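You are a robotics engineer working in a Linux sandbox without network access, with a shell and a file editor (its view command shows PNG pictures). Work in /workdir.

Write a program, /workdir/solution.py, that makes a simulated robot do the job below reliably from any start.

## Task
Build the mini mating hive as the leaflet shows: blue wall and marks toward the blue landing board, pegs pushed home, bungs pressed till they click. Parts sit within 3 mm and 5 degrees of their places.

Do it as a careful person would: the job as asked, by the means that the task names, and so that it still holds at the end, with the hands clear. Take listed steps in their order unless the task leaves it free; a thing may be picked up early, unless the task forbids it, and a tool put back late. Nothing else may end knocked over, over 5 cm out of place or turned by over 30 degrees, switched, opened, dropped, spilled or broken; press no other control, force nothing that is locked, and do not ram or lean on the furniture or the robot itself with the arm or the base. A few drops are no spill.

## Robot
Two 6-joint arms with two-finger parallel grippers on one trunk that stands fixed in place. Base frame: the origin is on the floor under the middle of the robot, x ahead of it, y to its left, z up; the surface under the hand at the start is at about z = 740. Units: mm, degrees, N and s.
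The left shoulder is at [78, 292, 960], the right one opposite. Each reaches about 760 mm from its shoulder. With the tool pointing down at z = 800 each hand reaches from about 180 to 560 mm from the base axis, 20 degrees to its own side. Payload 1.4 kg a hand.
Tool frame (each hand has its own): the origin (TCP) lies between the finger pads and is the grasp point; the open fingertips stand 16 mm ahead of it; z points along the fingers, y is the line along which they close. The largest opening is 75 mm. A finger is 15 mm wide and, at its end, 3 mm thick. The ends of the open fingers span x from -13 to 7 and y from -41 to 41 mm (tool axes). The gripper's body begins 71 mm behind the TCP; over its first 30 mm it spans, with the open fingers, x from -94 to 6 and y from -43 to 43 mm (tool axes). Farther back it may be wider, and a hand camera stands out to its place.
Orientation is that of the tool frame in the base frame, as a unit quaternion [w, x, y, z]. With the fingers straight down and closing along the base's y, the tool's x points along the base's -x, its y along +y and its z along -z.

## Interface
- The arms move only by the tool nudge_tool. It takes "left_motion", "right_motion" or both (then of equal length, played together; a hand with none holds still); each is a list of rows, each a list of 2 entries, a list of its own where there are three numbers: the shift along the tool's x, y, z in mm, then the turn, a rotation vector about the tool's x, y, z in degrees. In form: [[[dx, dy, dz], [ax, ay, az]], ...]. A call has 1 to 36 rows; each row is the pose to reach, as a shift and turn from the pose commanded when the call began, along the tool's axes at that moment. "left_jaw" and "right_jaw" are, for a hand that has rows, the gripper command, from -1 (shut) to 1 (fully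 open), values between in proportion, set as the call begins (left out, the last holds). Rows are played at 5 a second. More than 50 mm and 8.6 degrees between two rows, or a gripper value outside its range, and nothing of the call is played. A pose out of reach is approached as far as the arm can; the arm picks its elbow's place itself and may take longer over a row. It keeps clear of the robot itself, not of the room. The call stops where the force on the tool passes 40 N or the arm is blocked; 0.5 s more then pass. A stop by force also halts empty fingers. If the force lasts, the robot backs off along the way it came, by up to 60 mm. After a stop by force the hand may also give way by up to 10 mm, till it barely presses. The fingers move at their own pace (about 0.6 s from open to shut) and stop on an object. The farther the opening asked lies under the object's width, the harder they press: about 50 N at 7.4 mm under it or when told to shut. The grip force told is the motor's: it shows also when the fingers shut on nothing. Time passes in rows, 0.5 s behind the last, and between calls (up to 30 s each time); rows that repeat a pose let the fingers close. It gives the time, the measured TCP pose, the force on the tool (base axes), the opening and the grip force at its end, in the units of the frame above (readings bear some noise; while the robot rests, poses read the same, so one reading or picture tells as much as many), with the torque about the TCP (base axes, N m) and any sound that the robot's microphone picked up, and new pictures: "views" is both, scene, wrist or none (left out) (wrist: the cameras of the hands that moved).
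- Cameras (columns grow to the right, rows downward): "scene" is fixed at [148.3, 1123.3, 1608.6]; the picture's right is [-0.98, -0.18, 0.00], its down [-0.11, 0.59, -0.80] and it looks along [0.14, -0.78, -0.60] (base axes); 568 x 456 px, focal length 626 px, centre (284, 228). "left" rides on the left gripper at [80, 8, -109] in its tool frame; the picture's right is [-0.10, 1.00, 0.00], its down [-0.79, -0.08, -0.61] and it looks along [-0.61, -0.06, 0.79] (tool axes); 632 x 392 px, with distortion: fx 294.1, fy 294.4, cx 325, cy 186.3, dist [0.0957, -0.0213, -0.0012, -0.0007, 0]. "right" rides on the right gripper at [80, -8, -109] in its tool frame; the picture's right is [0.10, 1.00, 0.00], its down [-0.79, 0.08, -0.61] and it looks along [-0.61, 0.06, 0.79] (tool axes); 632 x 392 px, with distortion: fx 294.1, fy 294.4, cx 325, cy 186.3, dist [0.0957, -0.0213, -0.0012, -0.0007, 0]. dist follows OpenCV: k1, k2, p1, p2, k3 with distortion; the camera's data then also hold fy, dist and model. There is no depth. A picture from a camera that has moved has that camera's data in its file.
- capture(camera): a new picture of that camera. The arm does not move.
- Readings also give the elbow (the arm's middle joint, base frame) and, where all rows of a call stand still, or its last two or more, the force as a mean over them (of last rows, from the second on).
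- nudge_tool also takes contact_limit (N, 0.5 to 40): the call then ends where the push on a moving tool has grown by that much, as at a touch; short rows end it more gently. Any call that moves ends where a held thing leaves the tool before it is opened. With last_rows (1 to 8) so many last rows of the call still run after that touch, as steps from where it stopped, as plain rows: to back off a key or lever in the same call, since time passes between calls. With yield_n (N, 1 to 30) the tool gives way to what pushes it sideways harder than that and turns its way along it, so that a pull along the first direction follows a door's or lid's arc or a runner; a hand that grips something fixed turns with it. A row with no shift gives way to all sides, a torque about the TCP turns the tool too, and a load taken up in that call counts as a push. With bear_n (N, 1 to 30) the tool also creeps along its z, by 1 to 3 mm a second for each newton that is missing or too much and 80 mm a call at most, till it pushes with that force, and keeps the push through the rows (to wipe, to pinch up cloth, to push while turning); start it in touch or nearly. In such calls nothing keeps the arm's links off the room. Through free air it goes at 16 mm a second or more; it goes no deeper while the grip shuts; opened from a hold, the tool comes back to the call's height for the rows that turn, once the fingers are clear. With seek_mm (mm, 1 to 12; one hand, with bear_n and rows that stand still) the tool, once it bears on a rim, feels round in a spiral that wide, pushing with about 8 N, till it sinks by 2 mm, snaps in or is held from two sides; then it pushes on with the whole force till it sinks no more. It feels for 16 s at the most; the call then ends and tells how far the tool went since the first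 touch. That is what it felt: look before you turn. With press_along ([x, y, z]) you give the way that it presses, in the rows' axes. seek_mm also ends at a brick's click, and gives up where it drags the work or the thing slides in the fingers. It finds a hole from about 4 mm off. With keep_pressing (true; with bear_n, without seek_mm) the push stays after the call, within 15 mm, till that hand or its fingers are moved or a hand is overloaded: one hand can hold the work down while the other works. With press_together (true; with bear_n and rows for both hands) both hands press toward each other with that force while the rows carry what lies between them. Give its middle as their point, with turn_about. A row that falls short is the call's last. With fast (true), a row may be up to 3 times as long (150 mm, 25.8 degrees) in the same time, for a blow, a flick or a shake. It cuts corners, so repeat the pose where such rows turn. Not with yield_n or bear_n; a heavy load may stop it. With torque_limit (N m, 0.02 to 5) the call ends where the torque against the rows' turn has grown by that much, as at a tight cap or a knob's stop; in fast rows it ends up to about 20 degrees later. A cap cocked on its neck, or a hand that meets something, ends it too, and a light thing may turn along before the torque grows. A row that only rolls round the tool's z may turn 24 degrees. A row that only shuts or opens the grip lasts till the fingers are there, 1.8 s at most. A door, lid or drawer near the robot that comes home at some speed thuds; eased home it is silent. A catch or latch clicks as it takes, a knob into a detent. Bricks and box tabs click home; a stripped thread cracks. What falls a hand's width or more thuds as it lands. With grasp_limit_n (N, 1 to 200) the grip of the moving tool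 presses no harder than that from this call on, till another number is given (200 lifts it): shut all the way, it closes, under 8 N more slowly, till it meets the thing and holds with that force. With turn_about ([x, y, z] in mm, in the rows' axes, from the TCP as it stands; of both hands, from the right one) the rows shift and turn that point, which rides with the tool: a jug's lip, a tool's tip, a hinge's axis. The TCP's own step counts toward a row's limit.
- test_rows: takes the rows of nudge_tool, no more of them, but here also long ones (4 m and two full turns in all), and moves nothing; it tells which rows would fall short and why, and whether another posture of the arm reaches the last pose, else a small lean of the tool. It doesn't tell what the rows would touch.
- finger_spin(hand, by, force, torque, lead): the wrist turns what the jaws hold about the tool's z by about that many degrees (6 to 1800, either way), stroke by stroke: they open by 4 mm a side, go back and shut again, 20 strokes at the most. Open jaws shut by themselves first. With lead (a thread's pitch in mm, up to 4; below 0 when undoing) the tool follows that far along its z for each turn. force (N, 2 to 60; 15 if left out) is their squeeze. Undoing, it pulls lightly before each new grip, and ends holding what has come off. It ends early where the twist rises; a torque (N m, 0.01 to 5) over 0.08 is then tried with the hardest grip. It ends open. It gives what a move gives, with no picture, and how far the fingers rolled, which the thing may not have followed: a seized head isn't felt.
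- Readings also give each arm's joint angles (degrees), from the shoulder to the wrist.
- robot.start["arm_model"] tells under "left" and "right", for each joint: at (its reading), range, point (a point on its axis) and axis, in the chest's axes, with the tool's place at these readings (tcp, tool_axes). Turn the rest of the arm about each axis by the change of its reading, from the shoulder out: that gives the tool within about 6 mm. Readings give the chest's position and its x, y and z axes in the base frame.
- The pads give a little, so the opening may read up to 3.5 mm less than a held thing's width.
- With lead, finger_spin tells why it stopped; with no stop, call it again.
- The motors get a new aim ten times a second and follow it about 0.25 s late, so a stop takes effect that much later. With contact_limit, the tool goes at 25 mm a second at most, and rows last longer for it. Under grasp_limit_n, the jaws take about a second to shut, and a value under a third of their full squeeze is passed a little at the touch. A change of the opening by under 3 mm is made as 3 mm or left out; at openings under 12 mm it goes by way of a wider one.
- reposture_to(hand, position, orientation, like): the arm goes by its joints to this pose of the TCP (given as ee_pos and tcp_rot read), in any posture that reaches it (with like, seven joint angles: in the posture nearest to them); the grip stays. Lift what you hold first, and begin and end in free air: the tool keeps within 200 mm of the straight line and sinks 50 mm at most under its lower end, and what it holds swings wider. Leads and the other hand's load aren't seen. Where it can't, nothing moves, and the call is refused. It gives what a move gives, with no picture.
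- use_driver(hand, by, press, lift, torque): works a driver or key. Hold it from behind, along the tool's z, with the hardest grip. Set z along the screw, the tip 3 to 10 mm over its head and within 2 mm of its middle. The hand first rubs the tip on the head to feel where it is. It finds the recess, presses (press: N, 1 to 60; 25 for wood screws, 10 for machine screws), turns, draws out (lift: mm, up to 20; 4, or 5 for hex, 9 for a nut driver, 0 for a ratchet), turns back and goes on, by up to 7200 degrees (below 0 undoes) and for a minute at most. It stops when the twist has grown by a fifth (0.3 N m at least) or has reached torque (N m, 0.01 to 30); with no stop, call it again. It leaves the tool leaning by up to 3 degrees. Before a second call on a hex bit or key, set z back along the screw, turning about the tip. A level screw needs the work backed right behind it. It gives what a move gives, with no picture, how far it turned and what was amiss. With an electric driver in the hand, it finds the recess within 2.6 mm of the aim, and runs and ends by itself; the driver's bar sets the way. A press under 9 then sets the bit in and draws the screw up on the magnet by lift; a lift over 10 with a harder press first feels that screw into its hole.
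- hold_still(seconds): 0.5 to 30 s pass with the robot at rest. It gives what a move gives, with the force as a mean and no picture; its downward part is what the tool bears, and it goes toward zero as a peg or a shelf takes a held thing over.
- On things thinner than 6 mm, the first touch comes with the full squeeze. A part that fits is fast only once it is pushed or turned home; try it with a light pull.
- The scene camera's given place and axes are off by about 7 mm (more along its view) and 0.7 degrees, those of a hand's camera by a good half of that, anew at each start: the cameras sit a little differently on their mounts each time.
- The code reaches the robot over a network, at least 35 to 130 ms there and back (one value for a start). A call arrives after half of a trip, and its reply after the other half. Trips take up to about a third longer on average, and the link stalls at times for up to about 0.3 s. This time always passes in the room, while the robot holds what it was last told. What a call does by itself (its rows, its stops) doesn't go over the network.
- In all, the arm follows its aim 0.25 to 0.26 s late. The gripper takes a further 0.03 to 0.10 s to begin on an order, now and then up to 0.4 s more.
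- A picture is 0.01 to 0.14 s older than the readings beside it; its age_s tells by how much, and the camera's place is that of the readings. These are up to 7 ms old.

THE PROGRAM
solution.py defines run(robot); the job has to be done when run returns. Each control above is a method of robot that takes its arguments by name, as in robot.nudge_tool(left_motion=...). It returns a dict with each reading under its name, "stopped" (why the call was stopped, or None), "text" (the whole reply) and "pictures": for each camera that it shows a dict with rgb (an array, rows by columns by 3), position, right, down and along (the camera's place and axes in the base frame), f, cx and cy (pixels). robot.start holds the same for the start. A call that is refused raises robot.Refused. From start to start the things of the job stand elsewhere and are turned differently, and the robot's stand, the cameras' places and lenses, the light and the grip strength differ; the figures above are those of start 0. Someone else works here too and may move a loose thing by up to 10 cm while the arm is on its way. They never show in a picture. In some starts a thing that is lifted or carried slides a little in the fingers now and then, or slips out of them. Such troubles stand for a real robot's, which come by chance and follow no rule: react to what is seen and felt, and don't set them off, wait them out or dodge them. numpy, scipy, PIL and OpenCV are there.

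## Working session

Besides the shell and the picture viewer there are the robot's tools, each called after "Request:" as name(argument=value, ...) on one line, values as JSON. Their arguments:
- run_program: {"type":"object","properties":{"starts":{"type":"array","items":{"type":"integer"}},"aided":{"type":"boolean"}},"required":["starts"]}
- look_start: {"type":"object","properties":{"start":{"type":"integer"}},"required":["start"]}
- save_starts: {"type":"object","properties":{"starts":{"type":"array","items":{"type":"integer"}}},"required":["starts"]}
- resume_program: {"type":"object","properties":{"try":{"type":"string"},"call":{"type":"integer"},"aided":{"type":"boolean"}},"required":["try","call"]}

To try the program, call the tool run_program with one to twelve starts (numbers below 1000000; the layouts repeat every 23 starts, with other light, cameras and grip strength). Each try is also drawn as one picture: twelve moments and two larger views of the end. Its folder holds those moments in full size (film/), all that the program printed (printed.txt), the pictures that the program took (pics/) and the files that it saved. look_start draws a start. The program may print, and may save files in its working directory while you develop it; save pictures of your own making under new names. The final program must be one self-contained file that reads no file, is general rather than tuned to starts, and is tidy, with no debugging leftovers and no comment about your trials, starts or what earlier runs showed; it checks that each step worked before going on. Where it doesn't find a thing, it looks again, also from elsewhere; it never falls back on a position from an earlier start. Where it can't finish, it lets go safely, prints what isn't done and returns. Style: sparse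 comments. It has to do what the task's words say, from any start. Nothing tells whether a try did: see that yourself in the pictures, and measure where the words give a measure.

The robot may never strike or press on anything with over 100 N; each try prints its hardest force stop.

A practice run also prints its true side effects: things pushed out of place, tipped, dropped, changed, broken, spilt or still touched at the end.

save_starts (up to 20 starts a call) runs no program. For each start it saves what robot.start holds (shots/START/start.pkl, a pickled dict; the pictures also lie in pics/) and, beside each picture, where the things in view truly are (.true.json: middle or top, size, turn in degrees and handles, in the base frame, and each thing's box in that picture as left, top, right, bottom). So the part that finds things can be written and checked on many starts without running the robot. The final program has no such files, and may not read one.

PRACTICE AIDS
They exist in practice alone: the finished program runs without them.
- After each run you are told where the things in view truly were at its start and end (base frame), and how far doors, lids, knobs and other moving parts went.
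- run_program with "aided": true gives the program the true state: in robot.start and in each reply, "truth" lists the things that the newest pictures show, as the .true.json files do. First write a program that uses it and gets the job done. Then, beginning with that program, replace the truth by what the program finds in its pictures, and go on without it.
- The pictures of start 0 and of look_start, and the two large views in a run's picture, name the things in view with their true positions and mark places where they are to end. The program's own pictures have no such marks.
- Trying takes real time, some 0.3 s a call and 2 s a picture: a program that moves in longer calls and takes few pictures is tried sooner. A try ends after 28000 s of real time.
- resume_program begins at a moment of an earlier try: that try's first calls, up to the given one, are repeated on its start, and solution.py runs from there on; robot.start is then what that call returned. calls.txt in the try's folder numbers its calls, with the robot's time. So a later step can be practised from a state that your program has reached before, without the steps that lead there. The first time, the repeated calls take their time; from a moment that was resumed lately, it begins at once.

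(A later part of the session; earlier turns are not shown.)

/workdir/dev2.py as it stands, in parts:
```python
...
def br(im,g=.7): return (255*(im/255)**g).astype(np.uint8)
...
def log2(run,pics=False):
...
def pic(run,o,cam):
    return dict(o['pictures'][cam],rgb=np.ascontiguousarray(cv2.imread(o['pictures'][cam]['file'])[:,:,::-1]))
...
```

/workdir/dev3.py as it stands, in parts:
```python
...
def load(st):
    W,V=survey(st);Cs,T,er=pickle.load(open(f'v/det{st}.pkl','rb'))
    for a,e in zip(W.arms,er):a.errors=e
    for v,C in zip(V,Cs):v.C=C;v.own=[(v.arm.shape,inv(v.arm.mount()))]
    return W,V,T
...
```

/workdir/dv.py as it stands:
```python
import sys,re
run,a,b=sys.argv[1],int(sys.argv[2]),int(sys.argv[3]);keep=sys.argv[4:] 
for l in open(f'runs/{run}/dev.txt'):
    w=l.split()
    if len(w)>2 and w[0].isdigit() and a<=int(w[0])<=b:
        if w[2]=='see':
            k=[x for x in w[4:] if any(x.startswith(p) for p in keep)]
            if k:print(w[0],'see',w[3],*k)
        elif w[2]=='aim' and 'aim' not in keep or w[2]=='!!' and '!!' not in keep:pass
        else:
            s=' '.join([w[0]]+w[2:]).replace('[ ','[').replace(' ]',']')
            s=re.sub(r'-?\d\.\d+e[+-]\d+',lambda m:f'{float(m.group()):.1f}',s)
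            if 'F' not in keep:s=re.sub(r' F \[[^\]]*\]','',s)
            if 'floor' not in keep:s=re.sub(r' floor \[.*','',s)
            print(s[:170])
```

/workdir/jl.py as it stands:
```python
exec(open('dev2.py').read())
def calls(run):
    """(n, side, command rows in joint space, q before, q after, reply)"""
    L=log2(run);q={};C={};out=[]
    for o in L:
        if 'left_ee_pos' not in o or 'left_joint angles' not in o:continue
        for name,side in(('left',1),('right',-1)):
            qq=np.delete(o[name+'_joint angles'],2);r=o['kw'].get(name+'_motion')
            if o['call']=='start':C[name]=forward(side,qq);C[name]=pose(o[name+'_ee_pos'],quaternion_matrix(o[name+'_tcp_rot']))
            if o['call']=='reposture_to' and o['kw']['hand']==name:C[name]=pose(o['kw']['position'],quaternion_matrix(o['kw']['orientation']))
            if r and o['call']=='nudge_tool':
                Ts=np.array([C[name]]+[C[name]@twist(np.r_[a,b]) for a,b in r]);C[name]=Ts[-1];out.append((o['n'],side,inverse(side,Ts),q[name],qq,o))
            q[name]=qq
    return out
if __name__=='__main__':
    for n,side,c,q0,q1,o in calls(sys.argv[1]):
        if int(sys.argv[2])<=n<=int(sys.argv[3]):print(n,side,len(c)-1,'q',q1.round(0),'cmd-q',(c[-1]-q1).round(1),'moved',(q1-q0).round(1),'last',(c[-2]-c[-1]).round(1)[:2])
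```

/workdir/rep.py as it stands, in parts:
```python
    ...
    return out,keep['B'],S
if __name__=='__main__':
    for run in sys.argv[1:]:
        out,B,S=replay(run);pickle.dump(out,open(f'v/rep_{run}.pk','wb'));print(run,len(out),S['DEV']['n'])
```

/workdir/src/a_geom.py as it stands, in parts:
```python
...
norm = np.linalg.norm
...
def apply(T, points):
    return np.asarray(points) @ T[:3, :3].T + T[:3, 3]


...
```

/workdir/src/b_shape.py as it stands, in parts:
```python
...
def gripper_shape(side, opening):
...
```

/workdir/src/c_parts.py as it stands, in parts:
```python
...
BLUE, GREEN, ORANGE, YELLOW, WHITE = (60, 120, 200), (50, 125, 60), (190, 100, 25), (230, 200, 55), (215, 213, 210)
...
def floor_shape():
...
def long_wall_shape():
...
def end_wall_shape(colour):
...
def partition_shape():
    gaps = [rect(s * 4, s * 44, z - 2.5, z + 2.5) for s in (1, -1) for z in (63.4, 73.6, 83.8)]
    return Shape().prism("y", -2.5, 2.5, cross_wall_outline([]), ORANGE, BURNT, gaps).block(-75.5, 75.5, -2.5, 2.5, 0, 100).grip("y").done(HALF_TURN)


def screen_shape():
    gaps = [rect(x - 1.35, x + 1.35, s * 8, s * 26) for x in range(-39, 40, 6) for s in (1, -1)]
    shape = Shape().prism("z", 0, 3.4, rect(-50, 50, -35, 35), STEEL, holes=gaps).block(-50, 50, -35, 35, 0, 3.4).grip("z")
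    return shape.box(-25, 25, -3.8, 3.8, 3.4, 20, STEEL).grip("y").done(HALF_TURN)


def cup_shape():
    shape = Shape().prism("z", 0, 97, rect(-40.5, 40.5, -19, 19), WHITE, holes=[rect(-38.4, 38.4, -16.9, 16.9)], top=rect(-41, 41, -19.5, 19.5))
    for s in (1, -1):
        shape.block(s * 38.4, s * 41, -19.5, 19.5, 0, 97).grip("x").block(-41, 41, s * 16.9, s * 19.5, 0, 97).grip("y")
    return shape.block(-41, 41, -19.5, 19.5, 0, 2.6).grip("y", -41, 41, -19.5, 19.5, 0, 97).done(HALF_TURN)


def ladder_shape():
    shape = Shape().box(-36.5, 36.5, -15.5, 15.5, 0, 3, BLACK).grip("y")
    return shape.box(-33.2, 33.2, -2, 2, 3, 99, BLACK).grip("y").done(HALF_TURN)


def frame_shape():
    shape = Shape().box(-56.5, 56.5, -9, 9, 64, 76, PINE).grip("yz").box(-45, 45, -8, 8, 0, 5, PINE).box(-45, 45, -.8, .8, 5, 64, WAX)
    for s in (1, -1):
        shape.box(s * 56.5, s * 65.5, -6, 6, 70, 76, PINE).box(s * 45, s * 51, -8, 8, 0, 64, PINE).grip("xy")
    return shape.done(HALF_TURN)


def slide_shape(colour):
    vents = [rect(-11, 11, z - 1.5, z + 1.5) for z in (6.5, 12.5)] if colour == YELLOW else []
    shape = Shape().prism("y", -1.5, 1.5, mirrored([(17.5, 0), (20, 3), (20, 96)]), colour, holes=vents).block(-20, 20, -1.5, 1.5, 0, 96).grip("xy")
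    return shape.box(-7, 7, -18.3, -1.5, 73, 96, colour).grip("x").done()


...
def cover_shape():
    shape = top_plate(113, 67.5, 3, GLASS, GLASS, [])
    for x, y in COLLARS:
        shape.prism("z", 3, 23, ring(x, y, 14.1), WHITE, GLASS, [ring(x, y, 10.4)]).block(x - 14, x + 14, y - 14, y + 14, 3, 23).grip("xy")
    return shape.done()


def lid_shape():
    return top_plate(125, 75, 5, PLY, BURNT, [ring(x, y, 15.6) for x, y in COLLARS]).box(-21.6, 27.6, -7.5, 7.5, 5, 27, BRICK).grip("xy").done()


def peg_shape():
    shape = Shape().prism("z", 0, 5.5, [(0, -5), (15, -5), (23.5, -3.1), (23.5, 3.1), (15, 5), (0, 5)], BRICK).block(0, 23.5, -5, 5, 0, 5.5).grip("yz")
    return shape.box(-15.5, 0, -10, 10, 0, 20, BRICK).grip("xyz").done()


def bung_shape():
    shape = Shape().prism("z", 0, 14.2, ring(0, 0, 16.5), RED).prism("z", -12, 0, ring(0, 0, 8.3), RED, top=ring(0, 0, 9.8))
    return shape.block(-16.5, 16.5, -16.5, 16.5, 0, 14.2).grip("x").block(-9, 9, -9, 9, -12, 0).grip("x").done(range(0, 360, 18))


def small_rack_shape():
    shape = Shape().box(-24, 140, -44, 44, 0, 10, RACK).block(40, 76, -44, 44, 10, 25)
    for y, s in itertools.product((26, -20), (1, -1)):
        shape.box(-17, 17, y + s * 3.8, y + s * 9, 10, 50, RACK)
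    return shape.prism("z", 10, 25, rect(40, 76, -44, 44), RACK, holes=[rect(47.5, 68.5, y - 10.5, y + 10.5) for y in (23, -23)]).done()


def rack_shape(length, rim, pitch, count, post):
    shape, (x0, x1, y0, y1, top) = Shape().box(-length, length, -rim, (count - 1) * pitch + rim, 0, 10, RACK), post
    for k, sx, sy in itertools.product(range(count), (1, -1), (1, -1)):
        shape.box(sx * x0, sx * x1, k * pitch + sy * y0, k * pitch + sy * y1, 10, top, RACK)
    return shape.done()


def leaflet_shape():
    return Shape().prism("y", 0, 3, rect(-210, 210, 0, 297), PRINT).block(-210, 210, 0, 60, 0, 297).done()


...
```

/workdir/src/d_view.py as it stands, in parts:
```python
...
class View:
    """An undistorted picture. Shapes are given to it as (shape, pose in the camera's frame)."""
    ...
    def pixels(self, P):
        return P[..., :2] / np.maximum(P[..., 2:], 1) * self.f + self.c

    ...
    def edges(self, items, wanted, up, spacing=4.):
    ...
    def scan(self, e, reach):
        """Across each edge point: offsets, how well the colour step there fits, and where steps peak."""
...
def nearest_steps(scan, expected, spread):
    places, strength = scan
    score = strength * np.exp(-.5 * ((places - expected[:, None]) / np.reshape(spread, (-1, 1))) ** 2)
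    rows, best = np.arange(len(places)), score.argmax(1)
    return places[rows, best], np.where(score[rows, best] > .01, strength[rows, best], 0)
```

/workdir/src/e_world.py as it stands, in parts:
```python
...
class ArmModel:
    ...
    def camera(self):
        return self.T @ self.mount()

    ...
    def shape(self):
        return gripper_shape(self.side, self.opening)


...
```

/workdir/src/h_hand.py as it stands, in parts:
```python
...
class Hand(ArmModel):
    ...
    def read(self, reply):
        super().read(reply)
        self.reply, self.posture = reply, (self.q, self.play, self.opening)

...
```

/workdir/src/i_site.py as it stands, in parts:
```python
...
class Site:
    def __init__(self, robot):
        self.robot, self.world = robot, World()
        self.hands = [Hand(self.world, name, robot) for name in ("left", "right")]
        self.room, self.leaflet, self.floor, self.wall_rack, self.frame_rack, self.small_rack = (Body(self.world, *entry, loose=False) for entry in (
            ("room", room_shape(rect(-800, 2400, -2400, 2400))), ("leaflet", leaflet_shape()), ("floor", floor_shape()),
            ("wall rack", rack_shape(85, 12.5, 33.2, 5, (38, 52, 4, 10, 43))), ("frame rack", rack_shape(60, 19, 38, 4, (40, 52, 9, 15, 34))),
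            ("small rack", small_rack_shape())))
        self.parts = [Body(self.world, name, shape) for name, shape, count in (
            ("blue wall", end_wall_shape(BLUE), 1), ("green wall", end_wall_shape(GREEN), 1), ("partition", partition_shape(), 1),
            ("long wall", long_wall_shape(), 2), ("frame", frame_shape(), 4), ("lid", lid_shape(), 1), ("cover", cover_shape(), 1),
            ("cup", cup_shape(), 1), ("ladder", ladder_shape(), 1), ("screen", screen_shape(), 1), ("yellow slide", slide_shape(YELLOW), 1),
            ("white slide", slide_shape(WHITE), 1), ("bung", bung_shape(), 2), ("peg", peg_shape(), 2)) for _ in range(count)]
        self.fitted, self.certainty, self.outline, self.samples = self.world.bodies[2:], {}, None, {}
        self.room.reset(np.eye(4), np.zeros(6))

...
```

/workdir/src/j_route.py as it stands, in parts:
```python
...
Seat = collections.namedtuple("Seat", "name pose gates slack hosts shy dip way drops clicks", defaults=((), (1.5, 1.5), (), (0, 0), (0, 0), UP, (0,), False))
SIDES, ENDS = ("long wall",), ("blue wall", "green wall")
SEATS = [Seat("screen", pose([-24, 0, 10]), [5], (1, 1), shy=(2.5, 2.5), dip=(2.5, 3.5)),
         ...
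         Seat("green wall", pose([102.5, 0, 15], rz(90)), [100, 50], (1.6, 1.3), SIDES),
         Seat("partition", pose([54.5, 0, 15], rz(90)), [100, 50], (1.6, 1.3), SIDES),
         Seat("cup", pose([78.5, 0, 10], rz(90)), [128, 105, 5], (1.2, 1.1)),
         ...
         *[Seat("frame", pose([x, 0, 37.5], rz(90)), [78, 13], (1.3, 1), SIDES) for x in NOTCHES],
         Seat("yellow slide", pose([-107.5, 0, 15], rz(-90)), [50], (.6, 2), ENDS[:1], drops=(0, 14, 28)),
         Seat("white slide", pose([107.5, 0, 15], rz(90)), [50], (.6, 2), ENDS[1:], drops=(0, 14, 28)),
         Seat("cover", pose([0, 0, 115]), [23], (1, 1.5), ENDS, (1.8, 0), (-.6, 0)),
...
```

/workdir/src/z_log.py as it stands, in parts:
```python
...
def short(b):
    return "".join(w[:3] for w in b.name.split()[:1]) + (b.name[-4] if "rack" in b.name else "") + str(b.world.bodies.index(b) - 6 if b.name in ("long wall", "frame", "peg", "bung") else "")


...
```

```bash
cd /workdir && cat > ov.py <<'E'
# ov.py RUN:call:cam:name[:k] ... overlay from the replay dumps (green = found, red = not) -> v/a.png
exec(open('dev2.py').read())
SHAPES=lambda:{"floor":floor_shape(),"wall rack":rack_shape(85, 12.5, 33.2, 5, (38, 52, 4, 10, 43)),"frame rack":rack_shape(60, 19, 38, 4, (40, 52, 9, 15, 34)),"small rack":small_rack_shape(),"leaflet":leaflet_shape(),
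 "blue wall":end_wall_shape(BLUE),"green wall":end_wall_shape(GREEN),"partition":partition_shape(),"long wall":long_wall_shape(),"frame":frame_shape(),"lid":lid_shape(),"cover":cover_shape(),"cup":cup_shape(),"ladder":ladder_shape(),
 "screen":screen_shape(),"yellow slide":slide_shape(YELLOW),"white slide":slide_shape(WHITE),"bung":bung_shape(),"peg":peg_shape()}
SH=SHAPES();_R={}
def rep(run):
    if run not in _R:_R[run]=pickle.load(open(f'v/rep_{run}.pk','rb')),{o['n']:o for o in log2(run)}
    return _R[run]
def view_of(run,r):
    v=View(pic(run,rep(run)[1][r['n']],r['cam']));v.camera=r['eye'];return v
def others(r,k):
    return [(gripper_shape(s,o),T) for s,o,T in r['hands']]+[(SH[b[0]],b[1]) for j,b in enumerate(r['bodies']) if b and j!=k and b[0] in SH]
def tile(v,shape,T,oth,size=(500,400),label='',dots=True):
    e=v.edges([(shape,T)]+oth,[0],v.camera[2,:3],3.)[0];uv=v.pixels(apply(T,shape.vertices)) if len(e)<3 else e.uv
    lo=np.maximum(uv.min(0)-10,0).astype(int);hi=np.minimum(uv.max(0)+10,(v.w,v.h)).astype(int);s=min(np.array(size)/(hi-lo))
    im=br(cv2.resize(v.rgb[lo[1]:hi[1],lo[0]:hi[0]],None,fx=s,fy=s,interpolation=cv2.INTER_CUBIC))[:size[1],:size[0]].copy();ok=np.zeros(1)
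    if len(e)>2:
        d,w=nearest_steps(v.scan(e,3),np.zeros(len(e)),1.);ok=(abs(d)<.9)&(w>0)
        if dots:
          for p,g in zip(e.uv,ok):cv2.circle(im,tuple(np.round(((p-lo+.5)*s-.5)*16).astype(int)),22,(0,255,0) if g else (255,0,255),-1,cv2.LINE_AA,4)
    im=np.pad(im,((0,size[1]-im.shape[0]),(0,size[0]-im.shape[1]),(0,0)));cv2.putText(im,f'{label} {ok.mean():.2f}',(3,15),0,.5,(255,255,0),1,cv2.LINE_AA);return im
def sheet(ims,cols=3):
    ims=ims+[ims[0]*0]*(-len(ims)%cols if len(ims)>cols else 0);cv2.imwrite('v/a.png',np.vstack([np.hstack(ims[r:r+cols]) for r in range(0,len(ims),cols)])[:,:,::-1])
if __name__=='__main__':
    ims=[]
    for a in sys.argv[1:]:
        w=a.split(':');run=w[0] if '_' in w[0] else '022_start'+w[0]
        r=[r for r in rep(run)[0] if r['n']<=int(w[1]) and r['cam'][0]==w[2][0]][-1];ks=[k for k,b in enumerate(r['bodies']) if b and b[0].startswith(w[3])]
        k=ks[int(w[4])] if len(w)>4 else min(ks,key=lambda k:norm(r['bodies'][k][1][:3,3]-[0,0,120]));b=r['bodies'][k]
        ims.append(tile(view_of(run,r),SH[b[0]],b[1],others(r,k),label=f"{w[0]}:{r['n']}{w[2]}",dots=len(w[2])==1))
    sheet(ims)
E
rm -f v/a.png; python3 ov.py 6:128:l:long:0 6:128:ll:long:0 6:1866:l:bung 6:1219:l:cover 6:1455:l:lid 6:1120:r:white
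```

```text
(no output)
```

View /workdir/v/a.png

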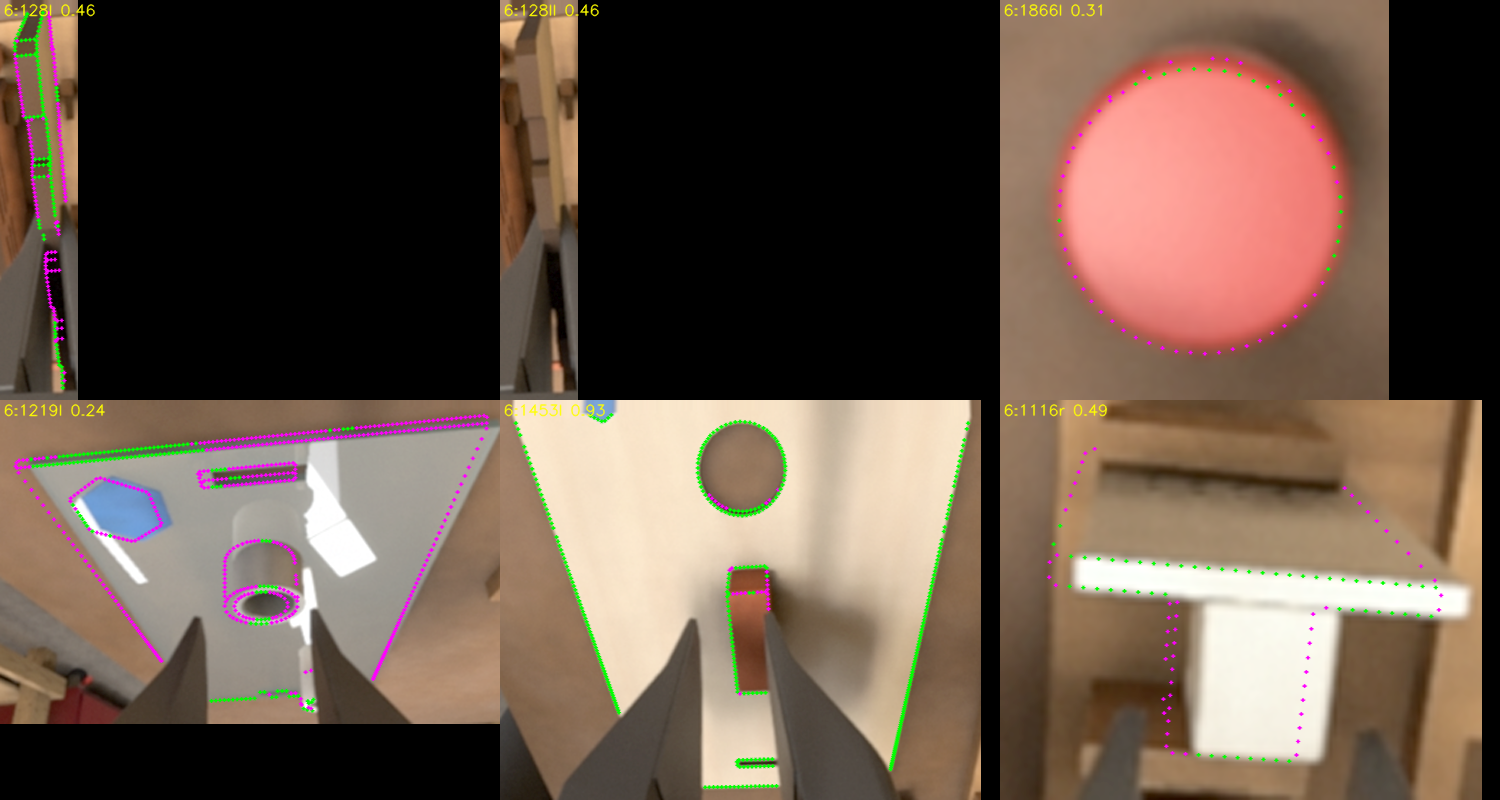

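```bash
cd /workdir && python3 dv.py 022_start6 1102 1130 whi | cut -c1-120; python3 dv.py 022_start6 1209 1256 cov | cut -c1-120; python3 dv.py 022_start6 1443 1492 lid | cut -c1-120;  python3 jl.py 022_start6 1210 1218; python3 jl.py 022_start6 1444 1454
```

```text
1102 deviation [0.2 0.] [-0.1 0.1 0. 0. 0. 0.]
1102 DONE yellow slide
1102 CHECKPOINT 13 cpu 178 rss 300
1102 pick white slide right seat 2.4 lean 0 w 14.0 [0. -18. 85. -119. -119. -16.]
1104 see r whi:85/68
1106 see r whi:87/52
1107 at grasp [-2.9 3.2 10.2 -2. -0.4 -0.3]
1108 at grasp [-3.3 2.4 10.2 -1.8 -0.6 -0.6]
1109 at grasp [-3.1 2.3 10.2 -1.8 -0.6 -0.2]
1111 see r whi:46/52
1112 at grasp [-2.8 1.8 9.8 -1.9 -0.7 -0.3]
1113 at grasp [-2.5 1.4 9.6 -1.8 -0.6 -0.3]
1114 at grasp [-2.4 1.1 9.5 -1.8 -0.6 -0.6]
1116 see r whi:48/54
1117 at grasp [-2.8 2.1 11.1 -1.7 -0.5 -0.5]
1118 at grasp [-3.4 1.2 10.4 -1.6 -0.4 -0.5]
1119 at grasp [-2.5 2.1 10.8 -1.6 -0.4 -0.3]
1120 TROUBLE Mislaid('the white slide is not where it was thought to be')
1120 find white slide
1129 search white slide 0.78 True [304. 64. 750.] [1. -1. -89.]
1129 pick white slide right seat 2.5 lean 0 w 14.0 [0. -18. 85. -119. -119. -16.]
1209 see lr cov:78/230
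1209 deviation [0.4 0.4] [0.2 0.1 -0.1 0.3 0.2 0.]
1209 DONE white slide
1209 CHECKPOINT 14 cpu 188 rss 300
1209 pick cover left seat 1.9 lean 0 w 28.0 [-56. 0. 26. 0. 150. 0.]
1212 see l cov:93/384
1214 see l cov:91/443
1215 at grasp [-1.2 -1.7 1.4 -0.1 0. -0.4]
1216 at grasp [2.7 0.5 -1.4 0.2 0.3 -0.6]
1217 at grasp [4.7 7.1 -0.4 -2.9 2.1 0.2]
1219 see l cov:39/449
1219 TROUBLE Mislaid('the cover is not where it was thought to be')
1219 find cover
1228 search cover 0.91 True [300. -255. 740.] [0. -0. -98.]
1228 pick cover left seat 1.9 lean 0 w 28.0 [-56. 0. 26. 0. 150. 0.]
1231 see l cov:91/400
1233 see l cov:92/434
1234 at grasp [-5.2 12.7 -14.8 -4. 0.9 -0.1]
1236 see l cov:1/437
1236 TROUBLE Mislaid('the cover is not where it was thought to be')
1236 find cover
1245 search cover 0.89 True [301. -260. 740.] [0. 0. -98.]
1245 pick cover left seat 1.9 lean 0 w 28.0 [-56. 0. 26. 0. 150. 0.]
1249 see l cov:92/407
1251 see l cov:93/442
1252 at grasp [-1. -0.9 1.3 -0.2 0. 0.]
1253 at grasp [-0.1 0.6 -1.1 0.1 -0.2 0.]
1254 width 26.9 28.0 51.4
1256 see l cov:84/512
1256 in hand [-36.2 0. 51.7 0. -150. 0.2]
1256 move cover left seat 0.3
1443 deviation [0.7 0.3] [-0.6 -0.4 -0.3 0.1 0. 0.3]
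1443 DONE cover
1443 CHECKPOINT 15 cpu 209 rss 300
1443 pick lid left seat 0.6 lean 0 w 15.0 [-11. 0. 26. 0. 180. 0.]
1445 see l lid:88/265
1447 see l lid:89/203
1448 at grasp [1.3 -9.7 -16.1 2.5 0.6 -0.2]
1450 see l lid:90/287
1451 at grasp [-1.3 -7.8 -16.1 2. 0.1 0.2]
1453 see l lid:92/283
1454 at grasp [1.3 -7.7 -16.3 2.5 1.1 0.2]
1455 TROUBLE Mislaid('the lid is not where it was thought to be')
1455 find lid
1463 search lid 0.91 True [326. 423. 740.] [-0. 0. -86.]
1463 pick lid left seat 0.6 lean 0 w 15.0 [-11. 0. 26. 0. 180. 0.]
1465 see l lid:90/257
1467 see l lid:90/202
1468 at grasp [0.8 -7.5 -16. 1.8 0.5 -0.1]
1470 see l lid:87/300
1471 at grasp [-0.7 -4.5 -16.1 1.6 -0.1 0.1]
1473 see l lid:86/215
1474 at grasp [0.4 -5. -15.9 1.4 0.2 0.1]
1475 TROUBLE Mislaid('the lid is not where it was thought to be')
1475 find lid
1483 search lid 0.88 True [327. 423. 740.] [-0. 0. -86.]
1483 pick lid left seat 0.6 lean 0 w 15.0 [-11. 0. 26. 0. 180. 0.]
1485 see l lid:90/256
1487 see l lid:86/204
1488 at grasp [0.2 -4.3 2.5 1.1 0.5 0.1]
1489 at grasp [0.7 -0.1 0.9 0.5 0.2 -0.]
1490 width 15.5 15.0 50.5
1492 see l lid:81/351
1492 in hand [-12.3 0. 25.3 -0. 179.8 -0.2]
1492 move lid left seat 0.1
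1210 -1 19 q [-56.  13.  77.  83.  94.  -2.] cmd-q [-1.4  0.4  0.3 -0.3 -0.8 -1.9] moved [ -79.7  -21.2   -4.7   28.    16.5 -114.6] last [0. 0.]
1211 1 20 q [ 60.  49.  73.  30.  70. -32.] cmd-q [ 0.4  1.8 -1.3  0.9 -0.9 -0.6] moved [   0.8   36.8  -37.6    7.2  -58.4 -125.8] last [0. 0.]
1212 1 1 q [ 60.  49.  73.  30.  70. -32.] cmd-q [ 0.4  1.8 -1.3  0.9 -0.8 -0.5] moved [ 0.   0.   0.   0.  -0.1 -0.1] last [0. 0.]
1213 1 8 q [ 61.  54.  70.  27.  74. -31.] cmd-q [ 0.4  1.5 -0.9 -1.2  0.7  0.8] moved [ 1.1  4.9 -3.4 -2.8  4.6  1.6] last [0. 0.]
1214 1 1 q [ 61.  54.  70.  27.  74. -31.] cmd-q [ 0.4  1.5 -0.9 -1.2  0.7  0.8] moved [0. 0. 0. 0. 0. 0.] last [0. 0.]
1215 1 8 q [ 62.  59.  66.  25.  71. -29.] cmd-q [ 0.3  1.7 -1.3 -0.9 -1.   0.4] moved [ 1.   4.9 -3.5 -1.7 -3.6  1.3] last [0. 0.]
1216 1 4 q [ 61.  59.  66.  26.  70. -30.] cmd-q [-0.3 -2.2  0.5  1.3 -0.7 -0.8] moved [-1.  -0.5  0.4  0.7 -0.3 -0.6] last [0. 0.]
1217 1 4 q [ 62.  59.  66.  26.  74. -30.] cmd-q [ 0.3  1.5 -0.9 -1.5  1.  -0.6] moved [ 1.   0.7 -0.8 -0.1  4.  -0.3] last [0. 0.]
1218 1 8 q [ 61.  54.  70.  28.  70. -31.] cmd-q [-0.5 -2.4  1.   0.6 -1.  -0.6] moved [-1.6 -5.5  4.2  2.2 -4.1 -0.9] last [0. 0.]
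1444 1 15 q [ -20.   13.  130.   36.   91. -105.] cmd-q [-0.3  0.8  0.2 -0.4  0.8 -0.7] moved [-25.5 -12.9  39.8 -20.5  46.2 -24.3] last [0. 0.]
1445 1 1 q [ -20.   13.  130.   36.   91. -105.] cmd-q [-0.3  0.7  0.2 -0.4  0.7 -0.6] moved [ 0.   0.1  0.   0.   0.1 -0.1] last [0. 0.]
1446 1 7 q [ -20.   18.  132.   29.   90. -105.] cmd-q [-0.3  0.3  0.7 -0.5 -0.7 -0.5] moved [-0.4  4.6  2.1 -6.9 -1.3 -0.5] last [0. 0.]
1447 1 1 q [ -20.   18.  132.   29.   90. -105.] cmd-q [-0.2  0.3  0.7 -0.5 -0.7 -0.5] moved [-0.1  0.   0.   0.   0.   0. ] last [0. 0.]
1448 1 7 q [ -20.   19.  132.   28.   90. -105.] cmd-q [-0.   4.   1.9 -6.1 -1.2  0. ] moved [ 0.4  1.5  0.4 -1.2  0.4  0.3] last [0. 0.]
1449 1 6 q [ -20.   17.  131.   30.   89. -105.] cmd-q [-0.1 -1.3 -0.5  0.7 -0.6 -0.7] moved [ 0.1 -2.  -0.9  2.  -0.7 -0.1] last [0. 0.]
1450 1 1 q [ -20.   17.  131.   30.   89. -105.] cmd-q [-0.  -1.3 -0.5  0.8 -0.5 -0.7] moved [-0.1  0.   0.  -0.1 -0.1  0. ] last [0. 0.]
1451 1 8 q [ -20.   19.  132.   28.   89. -105.] cmd-q [-0.6  4.1  1.9 -5.9 -0.7 -0.5] moved [-0.2  1.9  0.9 -2.   0.1 -0.1] last [0. 0.]
1452 1 6 q [ -20.   18.  131.   30.   89. -105.] cmd-q [-0.3 -1.5 -0.4  0.4 -0.5  0.2] moved [-0.3 -1.8 -1.1  2.4 -0.2  0.1] last [0. 0.]
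1453 1 1 q [ -20.   18.  131.   30.   89. -105.] cmd-q [-0.3 -1.5 -0.4  0.4 -0.5  0.2] moved [0. 0. 0. 0. 0. 0.] last [0. 0.]
1454 1 8 q [ -20.   20.  132.   28.   90. -105.] cmd-q [ 0.2  3.7  2.2 -6.1 -1.8 -0.7] moved [ 0.9  2.1  0.8 -2.2  1.2 -0.1] last [0. 0.]
```

```bash
cd /workdir && cat > /tmp/q.py <<'E'
exec(open('jl.py').read().split("if __name__")[0])
import glob,re
for d in sorted(glob.glob('runs/022*')):
    run=d[5:];C={}
    for n,side,c,q0,q1,o in calls(run):
        ex=[l for l in o['text'].split('\n') if l and not l.startswith(("t: ", "left_", "right_", "chest ", "left joints", "right joints","stops so far"))]
        if ex and len(c)>2:print(run[4:],n,side,len(c)-1,'max',np.nanmax(c,0).round(1),'min',np.nanmin(c,0).round(0),' | '.join(ex)[:230])
E
python3 /tmp/q.py
```

```text
start0 230 1 19 max [ 42.9  33.3  75.5  89.5 100.4  41.4] min [-54.  19.  73.  61.  90.   0.] left hand out of reach, approached as far as the arm can: row 16 (row 16: joint 4 at its end (1 is at the shoulder); short by 11.0 mm and 1.0 degrees)
start0 777 1 11 max [ 13.9  43.8  54.1  89.5  88.6 -60.9] min [  -2.   38.   50.   88.   88. -108.] left hand out of reach, approached as far as the arm can: row 5 (row 5: joint 4 at its end (1 is at the shoulder); short by 6.0 mm and 3.0 degrees)
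start14 62 -1 17 max [ 70.2  55.8  62.4  85.6  90.9 -19.2] min [  14.   40.   57.   49.   82. -108.] right hand out of reach, approached as far as the arm can: row 16 (row 16: the arm would meet the robot's body; short by 5.0 mm and 0.0 degrees)
start14 611 -1 9 max [ 66.1   5.7 106.   26.2 100.8  11.9] min [ 45.   2. 100.  20.  64. -21.] heard: thud, thud
start14 901 1 7 max [36.1 13.4 74.8 89.4 51.3 92. ] min [36. 11. 66. 84. 51. 92.] left hand out of reach, approached as far as the arm can: row 3 (row 3: joint 4 at its end (1 is at the shoulder); short by 6.0 mm and 0.0 degrees)
start2 74 1 26 max [64.7 50.  75.  89.1 92.6 37.3] min [-55.  18.  63.  16.  83.  -2.] left hand out of reach, approached as far as the arm can: row 24 (row 24: joint 4 at its end (1 is at the shoulder); short by 10.0 mm and 1.0 degrees)
start6 1071 1 4 max [  9.5  29.4  86.2  67.6  95.5 100. ] min [ 8. 23. 83. 64. 93. 99.] stopped in row 1 (left hand): the force on the tool passed its limit at 40 N (the readings are from after the stop); the commanded pose is now the measured one
start6 1897 -1 7 max [ 40.2  35.9  99.3  24.5 103.6  15.9] min [ 40.  34.  99.  21. 103.  16.] heard: snap
start6 1898 -1 7 max [ 40.2  38.   99.9  27.9 102.9  16. ] min [ 40.  36.  99.  24. 102.  16.] stopped in row 7 (right hand): the arm was blocked; the commanded pose is now the measured one
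start6 2028 -1 7 max [ 36.5  37.9 101.1  21.6  91.5   1.6] min [ 37.  36. 100.  18.  91.   1.] stopped in row 7 (right hand): the arm was blocked; the commanded pose is now the measured one
```

```bash
cd /workdir && python3 jl.py 022_start6 1103 1119 | grep -v " 1 q"; python3 jl.py 022_start6 1064 1076;  python3 dv.py 022_start6 895 960 yel blu| cut -c1-120
```

```text
1103 -1 28 q [  74.   30.   93.   51.  107. -108.] cmd-q [ 0.4 -1.3  0.3 -0.4  0.7 -0.9] moved [  24.1   17.3  -45.9   95.2   14.5 -152.6] last [0. 0.]
1105 -1 6 q [  72.   33.   96.   46.  106. -109.] cmd-q [-0.5 -1.   1.7 -1.7 -0.9 -1. ] moved [-1.4  2.4  2.5 -5.4 -0.1 -0.8] last [0. 0.]
1107 -1 7 q [  71.   35.   98.   40.  106. -110.] cmd-q [-0.4 -0.6  1.6 -1.6 -0.9 -1. ] moved [-1.1  2.6  2.2 -5.4 -0.1 -1. ] last [0. 0.]
1108 -1 6 q [  71.   35.   98.   40.  106. -110.] cmd-q [ 0.1 -3.5  1.5 -1.6 -0.7 -0.7] moved [ 0.1 -0.2  0.   0.  -0.2 -0.3] last [0. 0.]
1109 -1 6 q [  71.   35.   98.   40.  106. -110.] cmd-q [-0.  -3.6  1.6 -1.5  0.   0.5] moved [ 0.1  0.  -0.1 -0.1  0.1  0.5] last [0. 0.]
1110 -1 9 q [  73.   32.   95.   46.  106. -109.] cmd-q [ 0.3 -4.   0.5 -0.7  0.   0.6] moved [ 1.3 -2.6 -2.4  6.1  0.   0.9] last [0. 0.]
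1112 -1 7 q [  71.   35.   97.   41.  106. -110.] cmd-q [-0.5 -0.7  2.  -1.9  0.1 -1. ] moved [-1.5  2.9  2.1 -5.7 -0.1 -1.2] last [0. 0.]
1113 -1 6 q [  71.   35.   97.   41.  106. -110.] cmd-q [-0.1 -3.8  2.1 -2.  -0.  -1. ] moved [ 0.2 -0.2 -0.1  0.   0.1  0. ] last [0. 0.]
1114 -1 6 q [  71.   35.   97.   41.  106. -111.] cmd-q [ 0.1 -3.8  2.1 -2.   0.1 -0.7] moved [-0.2  0.   0.   0.   0.  -0.3] last [0. 0.]
1115 -1 9 q [  73.   32.   96.   46.  106. -109.] cmd-q [ 0.3 -4.   0.3 -0.4  0.1  0.7] moved [ 1.4 -2.9 -1.8  5.4  0.   1.3] last [0. 0.]
1117 -1 7 q [  71.   35.   98.   40.  106. -111.] cmd-q [-0.4 -0.6  1.4 -1.3  0.  -0.7] moved [-1.5  2.9  2.5 -6.2  0.  -1.4] last [0. 0.]
1118 -1 6 q [  72.   35.   98.   40.  106. -110.] cmd-q [ 0.2 -3.8  1.5 -1.3 -0.1  0.7] moved [ 0.5 -0.1 -0.1  0.   0.1  0.3] last [0. 0.]
1119 -1 6 q [  71.   35.   98.   40.  106. -110.] cmd-q [-0.4 -3.8  1.4 -1.3 -0.8 -0. ] moved [-0.5 -0.1  0.1  0.  -0.1 -0.1] last [0. 0.]
1064 -1 10 q [ 48.  10. 142. -45.  90.  44.] cmd-q [-0.5 -1.3  0.9 -1.2 -0.9  1. ] moved [ -4.8 -12.3  12.4  -1.4  -4.3  42.5] last [0. 0.]
1065 1 1 q [ 10.  29.  65.  83.  91. 101.] cmd-q [ 0.6  1.  -1.  -0.8 -0.9  0.8] moved [0.  0.1 0.  0.  0.  0. ] last [0. 0.]
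1065 -1 1 q [ 48.  10. 142. -45.  90.  44.] cmd-q [-0.5 -1.3  0.9 -1.2 -0.9  0.9] moved [0.  0.  0.  0.  0.  0.1] last [0. 0.]
1066 1 11 q [ 7. 23. 80. 71. 87. 98.] cmd-q [ 1.2  7.   4.8 -6.5  2.9  0.7] moved [ -2.9  -6.3  14.9 -12.5  -3.6  -2.7] last [0. 0.]
1067 1 1 q [ 7. 23. 80. 71. 87. 98.] cmd-q [ 1.2  7.   4.8 -6.4  2.9  0.7] moved [ 0.   0.   0.  -0.1  0.   0. ] last [0. 0.]
1067 -1 1 q [ 48.  10. 142. -45.  90.  44.] cmd-q [-0.5 -1.3  0.8 -1.2 -0.9  0.9] moved [0. 0. 0. 0. 0. 0.] last [0. 0.]
1068 1 4 q [ 8. 22. 82. 69. 88. 99.] cmd-q [ 1.5  7.5  4.1 -5.3  7.4  1.4] moved [ 0.7 -1.4  1.8 -1.7  1.   0.1] last [0. 0.]
1069 1 4 q [ 8. 22. 82. 69. 88. 99.] cmd-q [ 1.4  7.5  4.4 -5.3  7.1  1.3] moved [ 0.2  0.  -0.3  0.   0.3  0.1] last [0. 0.]
1070 1 4 q [ 8. 22. 82. 68. 88. 98.] cmd-q [ 0.3  7.6  3.8 -4.6  6.   0.4] moved [-0.4  0.1  0.7 -0.6  0.  -0.2] last [0. 0.]
1071 1 4 q [ 8. 29. 85. 64. 89. 98.] cmd-q [ 1.2  0.6  0.7 -0.8  6.8  1.5] moved [ 0.6  6.9  3.  -3.9  0.3  0. ] last [0. 0.]
1072 1 12 q [ 8. 29. 66. 85. 90. 98.] cmd-q [ 2.4  1.4 -0.1  0.2  7.1  3.3] moved [ -0.1   0.5 -19.2  20.2   1.4   0. ] last [0. 0.]
1074 1 5 q [  9.  28.  65.  83.  95. 100.] cmd-q [ 0.4 -1.5 -0.9 -0.9  0.7  0.6] moved [ 0.8 -1.1 -1.  -1.3  4.8  1. ] last [0. 0.]
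1075 -1 5 q [ 49.  13. 140. -44.  92.  44.] cmd-q [-0.  -0.3 -0.9  0.5 -0.3  1. ] moved [ 1.6  3.1 -2.   0.6  2.   0.1] last [0. 0.]
1076 1 1 q [  9.  28.  65.  83.  95. 100.] cmd-q [ 0.4 -1.4 -0.8 -0.9  0.7  0.6] moved [ 0.  -0.1  0.   0.   0.   0. ] last [0. 0.]
1076 -1 1 q [ 49.  13. 140. -44.  92.  44.] cmd-q [-0.  -0.3 -0.9  0.5 -0.4  1. ] moved [0.  0.  0.  0.  0.1 0. ] last [0. 0.]
895 see lr blu:85/192
895 deviation [1.3 0.2] [0.5 0.2 1.1 -0.2 0. -0.1]
895 DONE frame
895 CHECKPOINT 12 cpu 162 rss 300
895 pick yellow slide right pass 8.3 lean 0 w 40.0 [0. 13. 58. 80. 80. -62.]
897 see r blu:47/85 yel:82/147
899 see r blu:47/38 yel:81/109
900 at grasp [-0.5 1. 0.1 0.2 -0.1 0.2]
901 width 39.0 40.0 51.0
903 see r blu:41/51 yel:73/161
903 in hand [53.4 -0. 26.6 -80.1 -79.8 61.6]
903 move yellow slide right pass 6.8
906 see lr blu:75/158 yel:77/241
908 see lr blu:82/136 yel:80/203
909 at grasp [-1.8 -0.7 0.3 0.1 0.2 0.1]
910 at grasp [-1.1 -0.5 -0.3 0.2 -0.1 0.1]
911 width 12.8 14.0 51.0
914 move yellow slide left seat 0.0
915 q left [9. 28. 67. 82. 88. 100.]
917 see rl blu:86/224 yel:88/215
917 in hand [15.7 -0.2 99.3 -127.3 -127.1 -0.]
919 see rl blu:27/205 yel:48/163
919 in hand [15.5 0.0 99.4 -127.2 -127.3 0.1]
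919 line 116.3 [1.9 4.5 114.8] [3.8 -4. 0.4]
928 see rl blu:10/154 yel:57/175
928 in hand [15.5 0.2 99.5 -127.1 -127.4 0.3]
928 line 118.3 [8.2 8.7 116.3] [5.5 -4.2 0.4]
937 see rl blu:62/162 yel:73/128
937 in hand [16.5 0.2 99. -126.8 -127.2 0.8]
937 line 59.2 [9.7 3. 58.8] [1.1 -1.9 -0.4]
946 ENTER yellow slide 50 try 0 no 51.1 [10.7 1.1 50.9] [0.7 -1.8 -0.9]
949 see rl blu:74/109 yel:88/96
949 in hand [16.9 0.1 98.7 -126.7 -127.1 1.0]
949 line 55.9 [9.7 2.3 55.7] [0.4 -1.8 -0.3]
958 see rl blu:35/111 yel:87/95
958 in hand [17. 0. 98.5 -126.7 -127. 1.]
958 line 56.4 [7.9 1.1 56.1] [0.8 -1.3 -0.5]
```

```bash
cd /workdir && rm -f v/a.png; python3 dv.py 022_start6 1073 1102 yel blu| cut -c1-120;python3 dv.py 022_start6 1165 1209 whi gre| cut -c1-120;  python3 ov.py 6:1095:r:yel 6:1102:r:yel 6:1102:l:yel 6:1203:l:whi 6:1209:l:whi 6:1209:r:whi
```

```text
1074 q left [9. 28. 65. 83. 95. 99.]
1076 see rl blu:90/206 yel:89/200
1076 in hand [24.5 -0. 97.2 -124. -124.5 6.3]
1078 see rl blu:93/167 yel:89/76
1078 in hand [25.1 -0. 96.9 -123.9 -124.4 6.6]
1078 line 50.4 [0.6 -3.9 50.1] [-0.8 -0.1 0.3]
1085 see rl blu:89/168 yel:87/78
1085 in hand [24.6 -0. 96.8 -124.1 -124.5 6.3]
1085 line 54.4 [-1.1 0.4 54.2] [0.5 0.4 -0.]
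1089 see rl blu:94/166 yel:91/80
1089 in hand [24.7 -0.1 96.7 -124.1 -124.5 6.3]
1089 line 54.8 [0.2 1.6 54.5] [0.7 0.1 -0.]
1090 ENTER yellow slide 50 try 0 no 49.7 [-3.4 1.4 49.6] [0.1 0.2 0.3]
1093 see rl blu:89/170 yel:87/82
1093 in hand [24.1 -0.1 96.9 -124.3 -124.6 5.9]
1093 line 58.6 [-3.4 1.7 58.5] [0.4 0.3 0.2]
1095 see rl blu:88/170 yel:85/82
1095 in hand [23.9 -0.1 96.9 -124.3 -124.7 5.8]
1095 line 56.4 [-2. 1.9 56.1] [0.9 -0.1 0.1]
1096 land 45.0 [-7.9 -1.5 44.8] [-0.4 1.3 0.]
1097 ENTER yellow slide 50 try 1 ok 41.9 [-5.5 -1.9 41.8] [-0.3 1.2 0.5]
1098 lowered -0.2 [-5.6 -2.4 -0.3] [-0.3 1.2 -0.1]
1102 see rl blu:91/255 yel:0/11
1102 deviation [0.2 0.] [-0.1 0.1 0. 0. 0. 0.]
1102 DONE yellow slide
1102 CHECKPOINT 13 cpu 178 rss 300
1102 pick white slide right seat 2.4 lean 0 w 14.0 [0. -18. 85. -119. -119. -16.]
1165 see llrr gre:72/288
1165 search white slide 0.77 True [303. 62. 749.] [1. 0. -88.]
1165 pick white slide right seat 2.6 lean 0 w 14.0 [0. -18. 85. -119. -119. -16.]
1168 see r whi:88/68
1170 see r whi:98/53
1171 at grasp [-2.3 0.3 9.4 -1.5 -0.4 -0.]
1172 at grasp [-0.5 -0.2 7.8 -1.3 -0.2 0.]
1173 at grasp [1.1 -1.7 3.5 -0.7 0. 0.1]
1175 see r whi:91/54
1176 at grasp [-0.8 2.3 10.1 -1.6 -0.3 -0.4]
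1177 at grasp [-0.5 -0.2 5.4 -0.9 -0.2 -0.]
1178 at grasp [0.3 -0.8 3.4 -0.6 -0. -0.]
1180 see r whi:71/49
1181 at grasp [-1.8 1. 9.6 -1.4 -0.2 -0.4]
1182 at grasp [0.2 -1.9 3.3 -0.3 -0.2 -0.1]
1183 at grasp [1.3 -2.3 1.2 -0.2 0.2 -0.1]
1184 width 13.1 14.0 51.1
1186 see r gre:89/27 whi:95/98
1186 in hand [-6.8 1. 86.3 118.3 119.3 15.5]
1186 move white slide right seat 1.0
1188 q right [25. 35. 65. 72. 79. 115.]
1190 see lr gre:73/304 whi:87/148
1190 in hand [-6.4 0.8 85.8 118.3 119.4 15.5]
1192 see lr gre:71/212 whi:89/114
1192 in hand [-6.6 0.9 86. 118.4 119.3 15.5]
1192 line 49.6 [2.4 3.4 49.6] [0.1 -1.3 -0.]
1197 see lr gre:71/214 whi:90/107
1197 in hand [-6.4 0.9 86.2 118.4 119.4 15.4]
1197 line 57.0 [-0.6 3.8 56.5] [1.6 -0.6 0.3]
1203 see lr gre:76/212 whi:87/109
1203 in hand [-6.5 0.9 86.3 118.5 119.4 15.3]
1203 line 56.3 [-0.5 1. 55.9] [1.1 -0.8 0.3]
1204 ENTER white slide 50 try 0 ok 36.5 [1.1 0.6 36.4] [-0.2 -1.3 0.1]
1205 lowered -0.5 [-0.1 2.2 -0.6] [0. -0.1 0.1]
1209 see lr gre:76/329 whi:77/95
1209 deviation [0.4 0.4] [0.2 0.1 -0.1 0.3 0.2 0.]
1209 DONE white slide
1209 CHECKPOINT 14 cpu 188 rss 300
1209 pick cover left seat 1.9 lean 0 w 28.0 [-56. 0. 26. 0. 150. 0.]
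```

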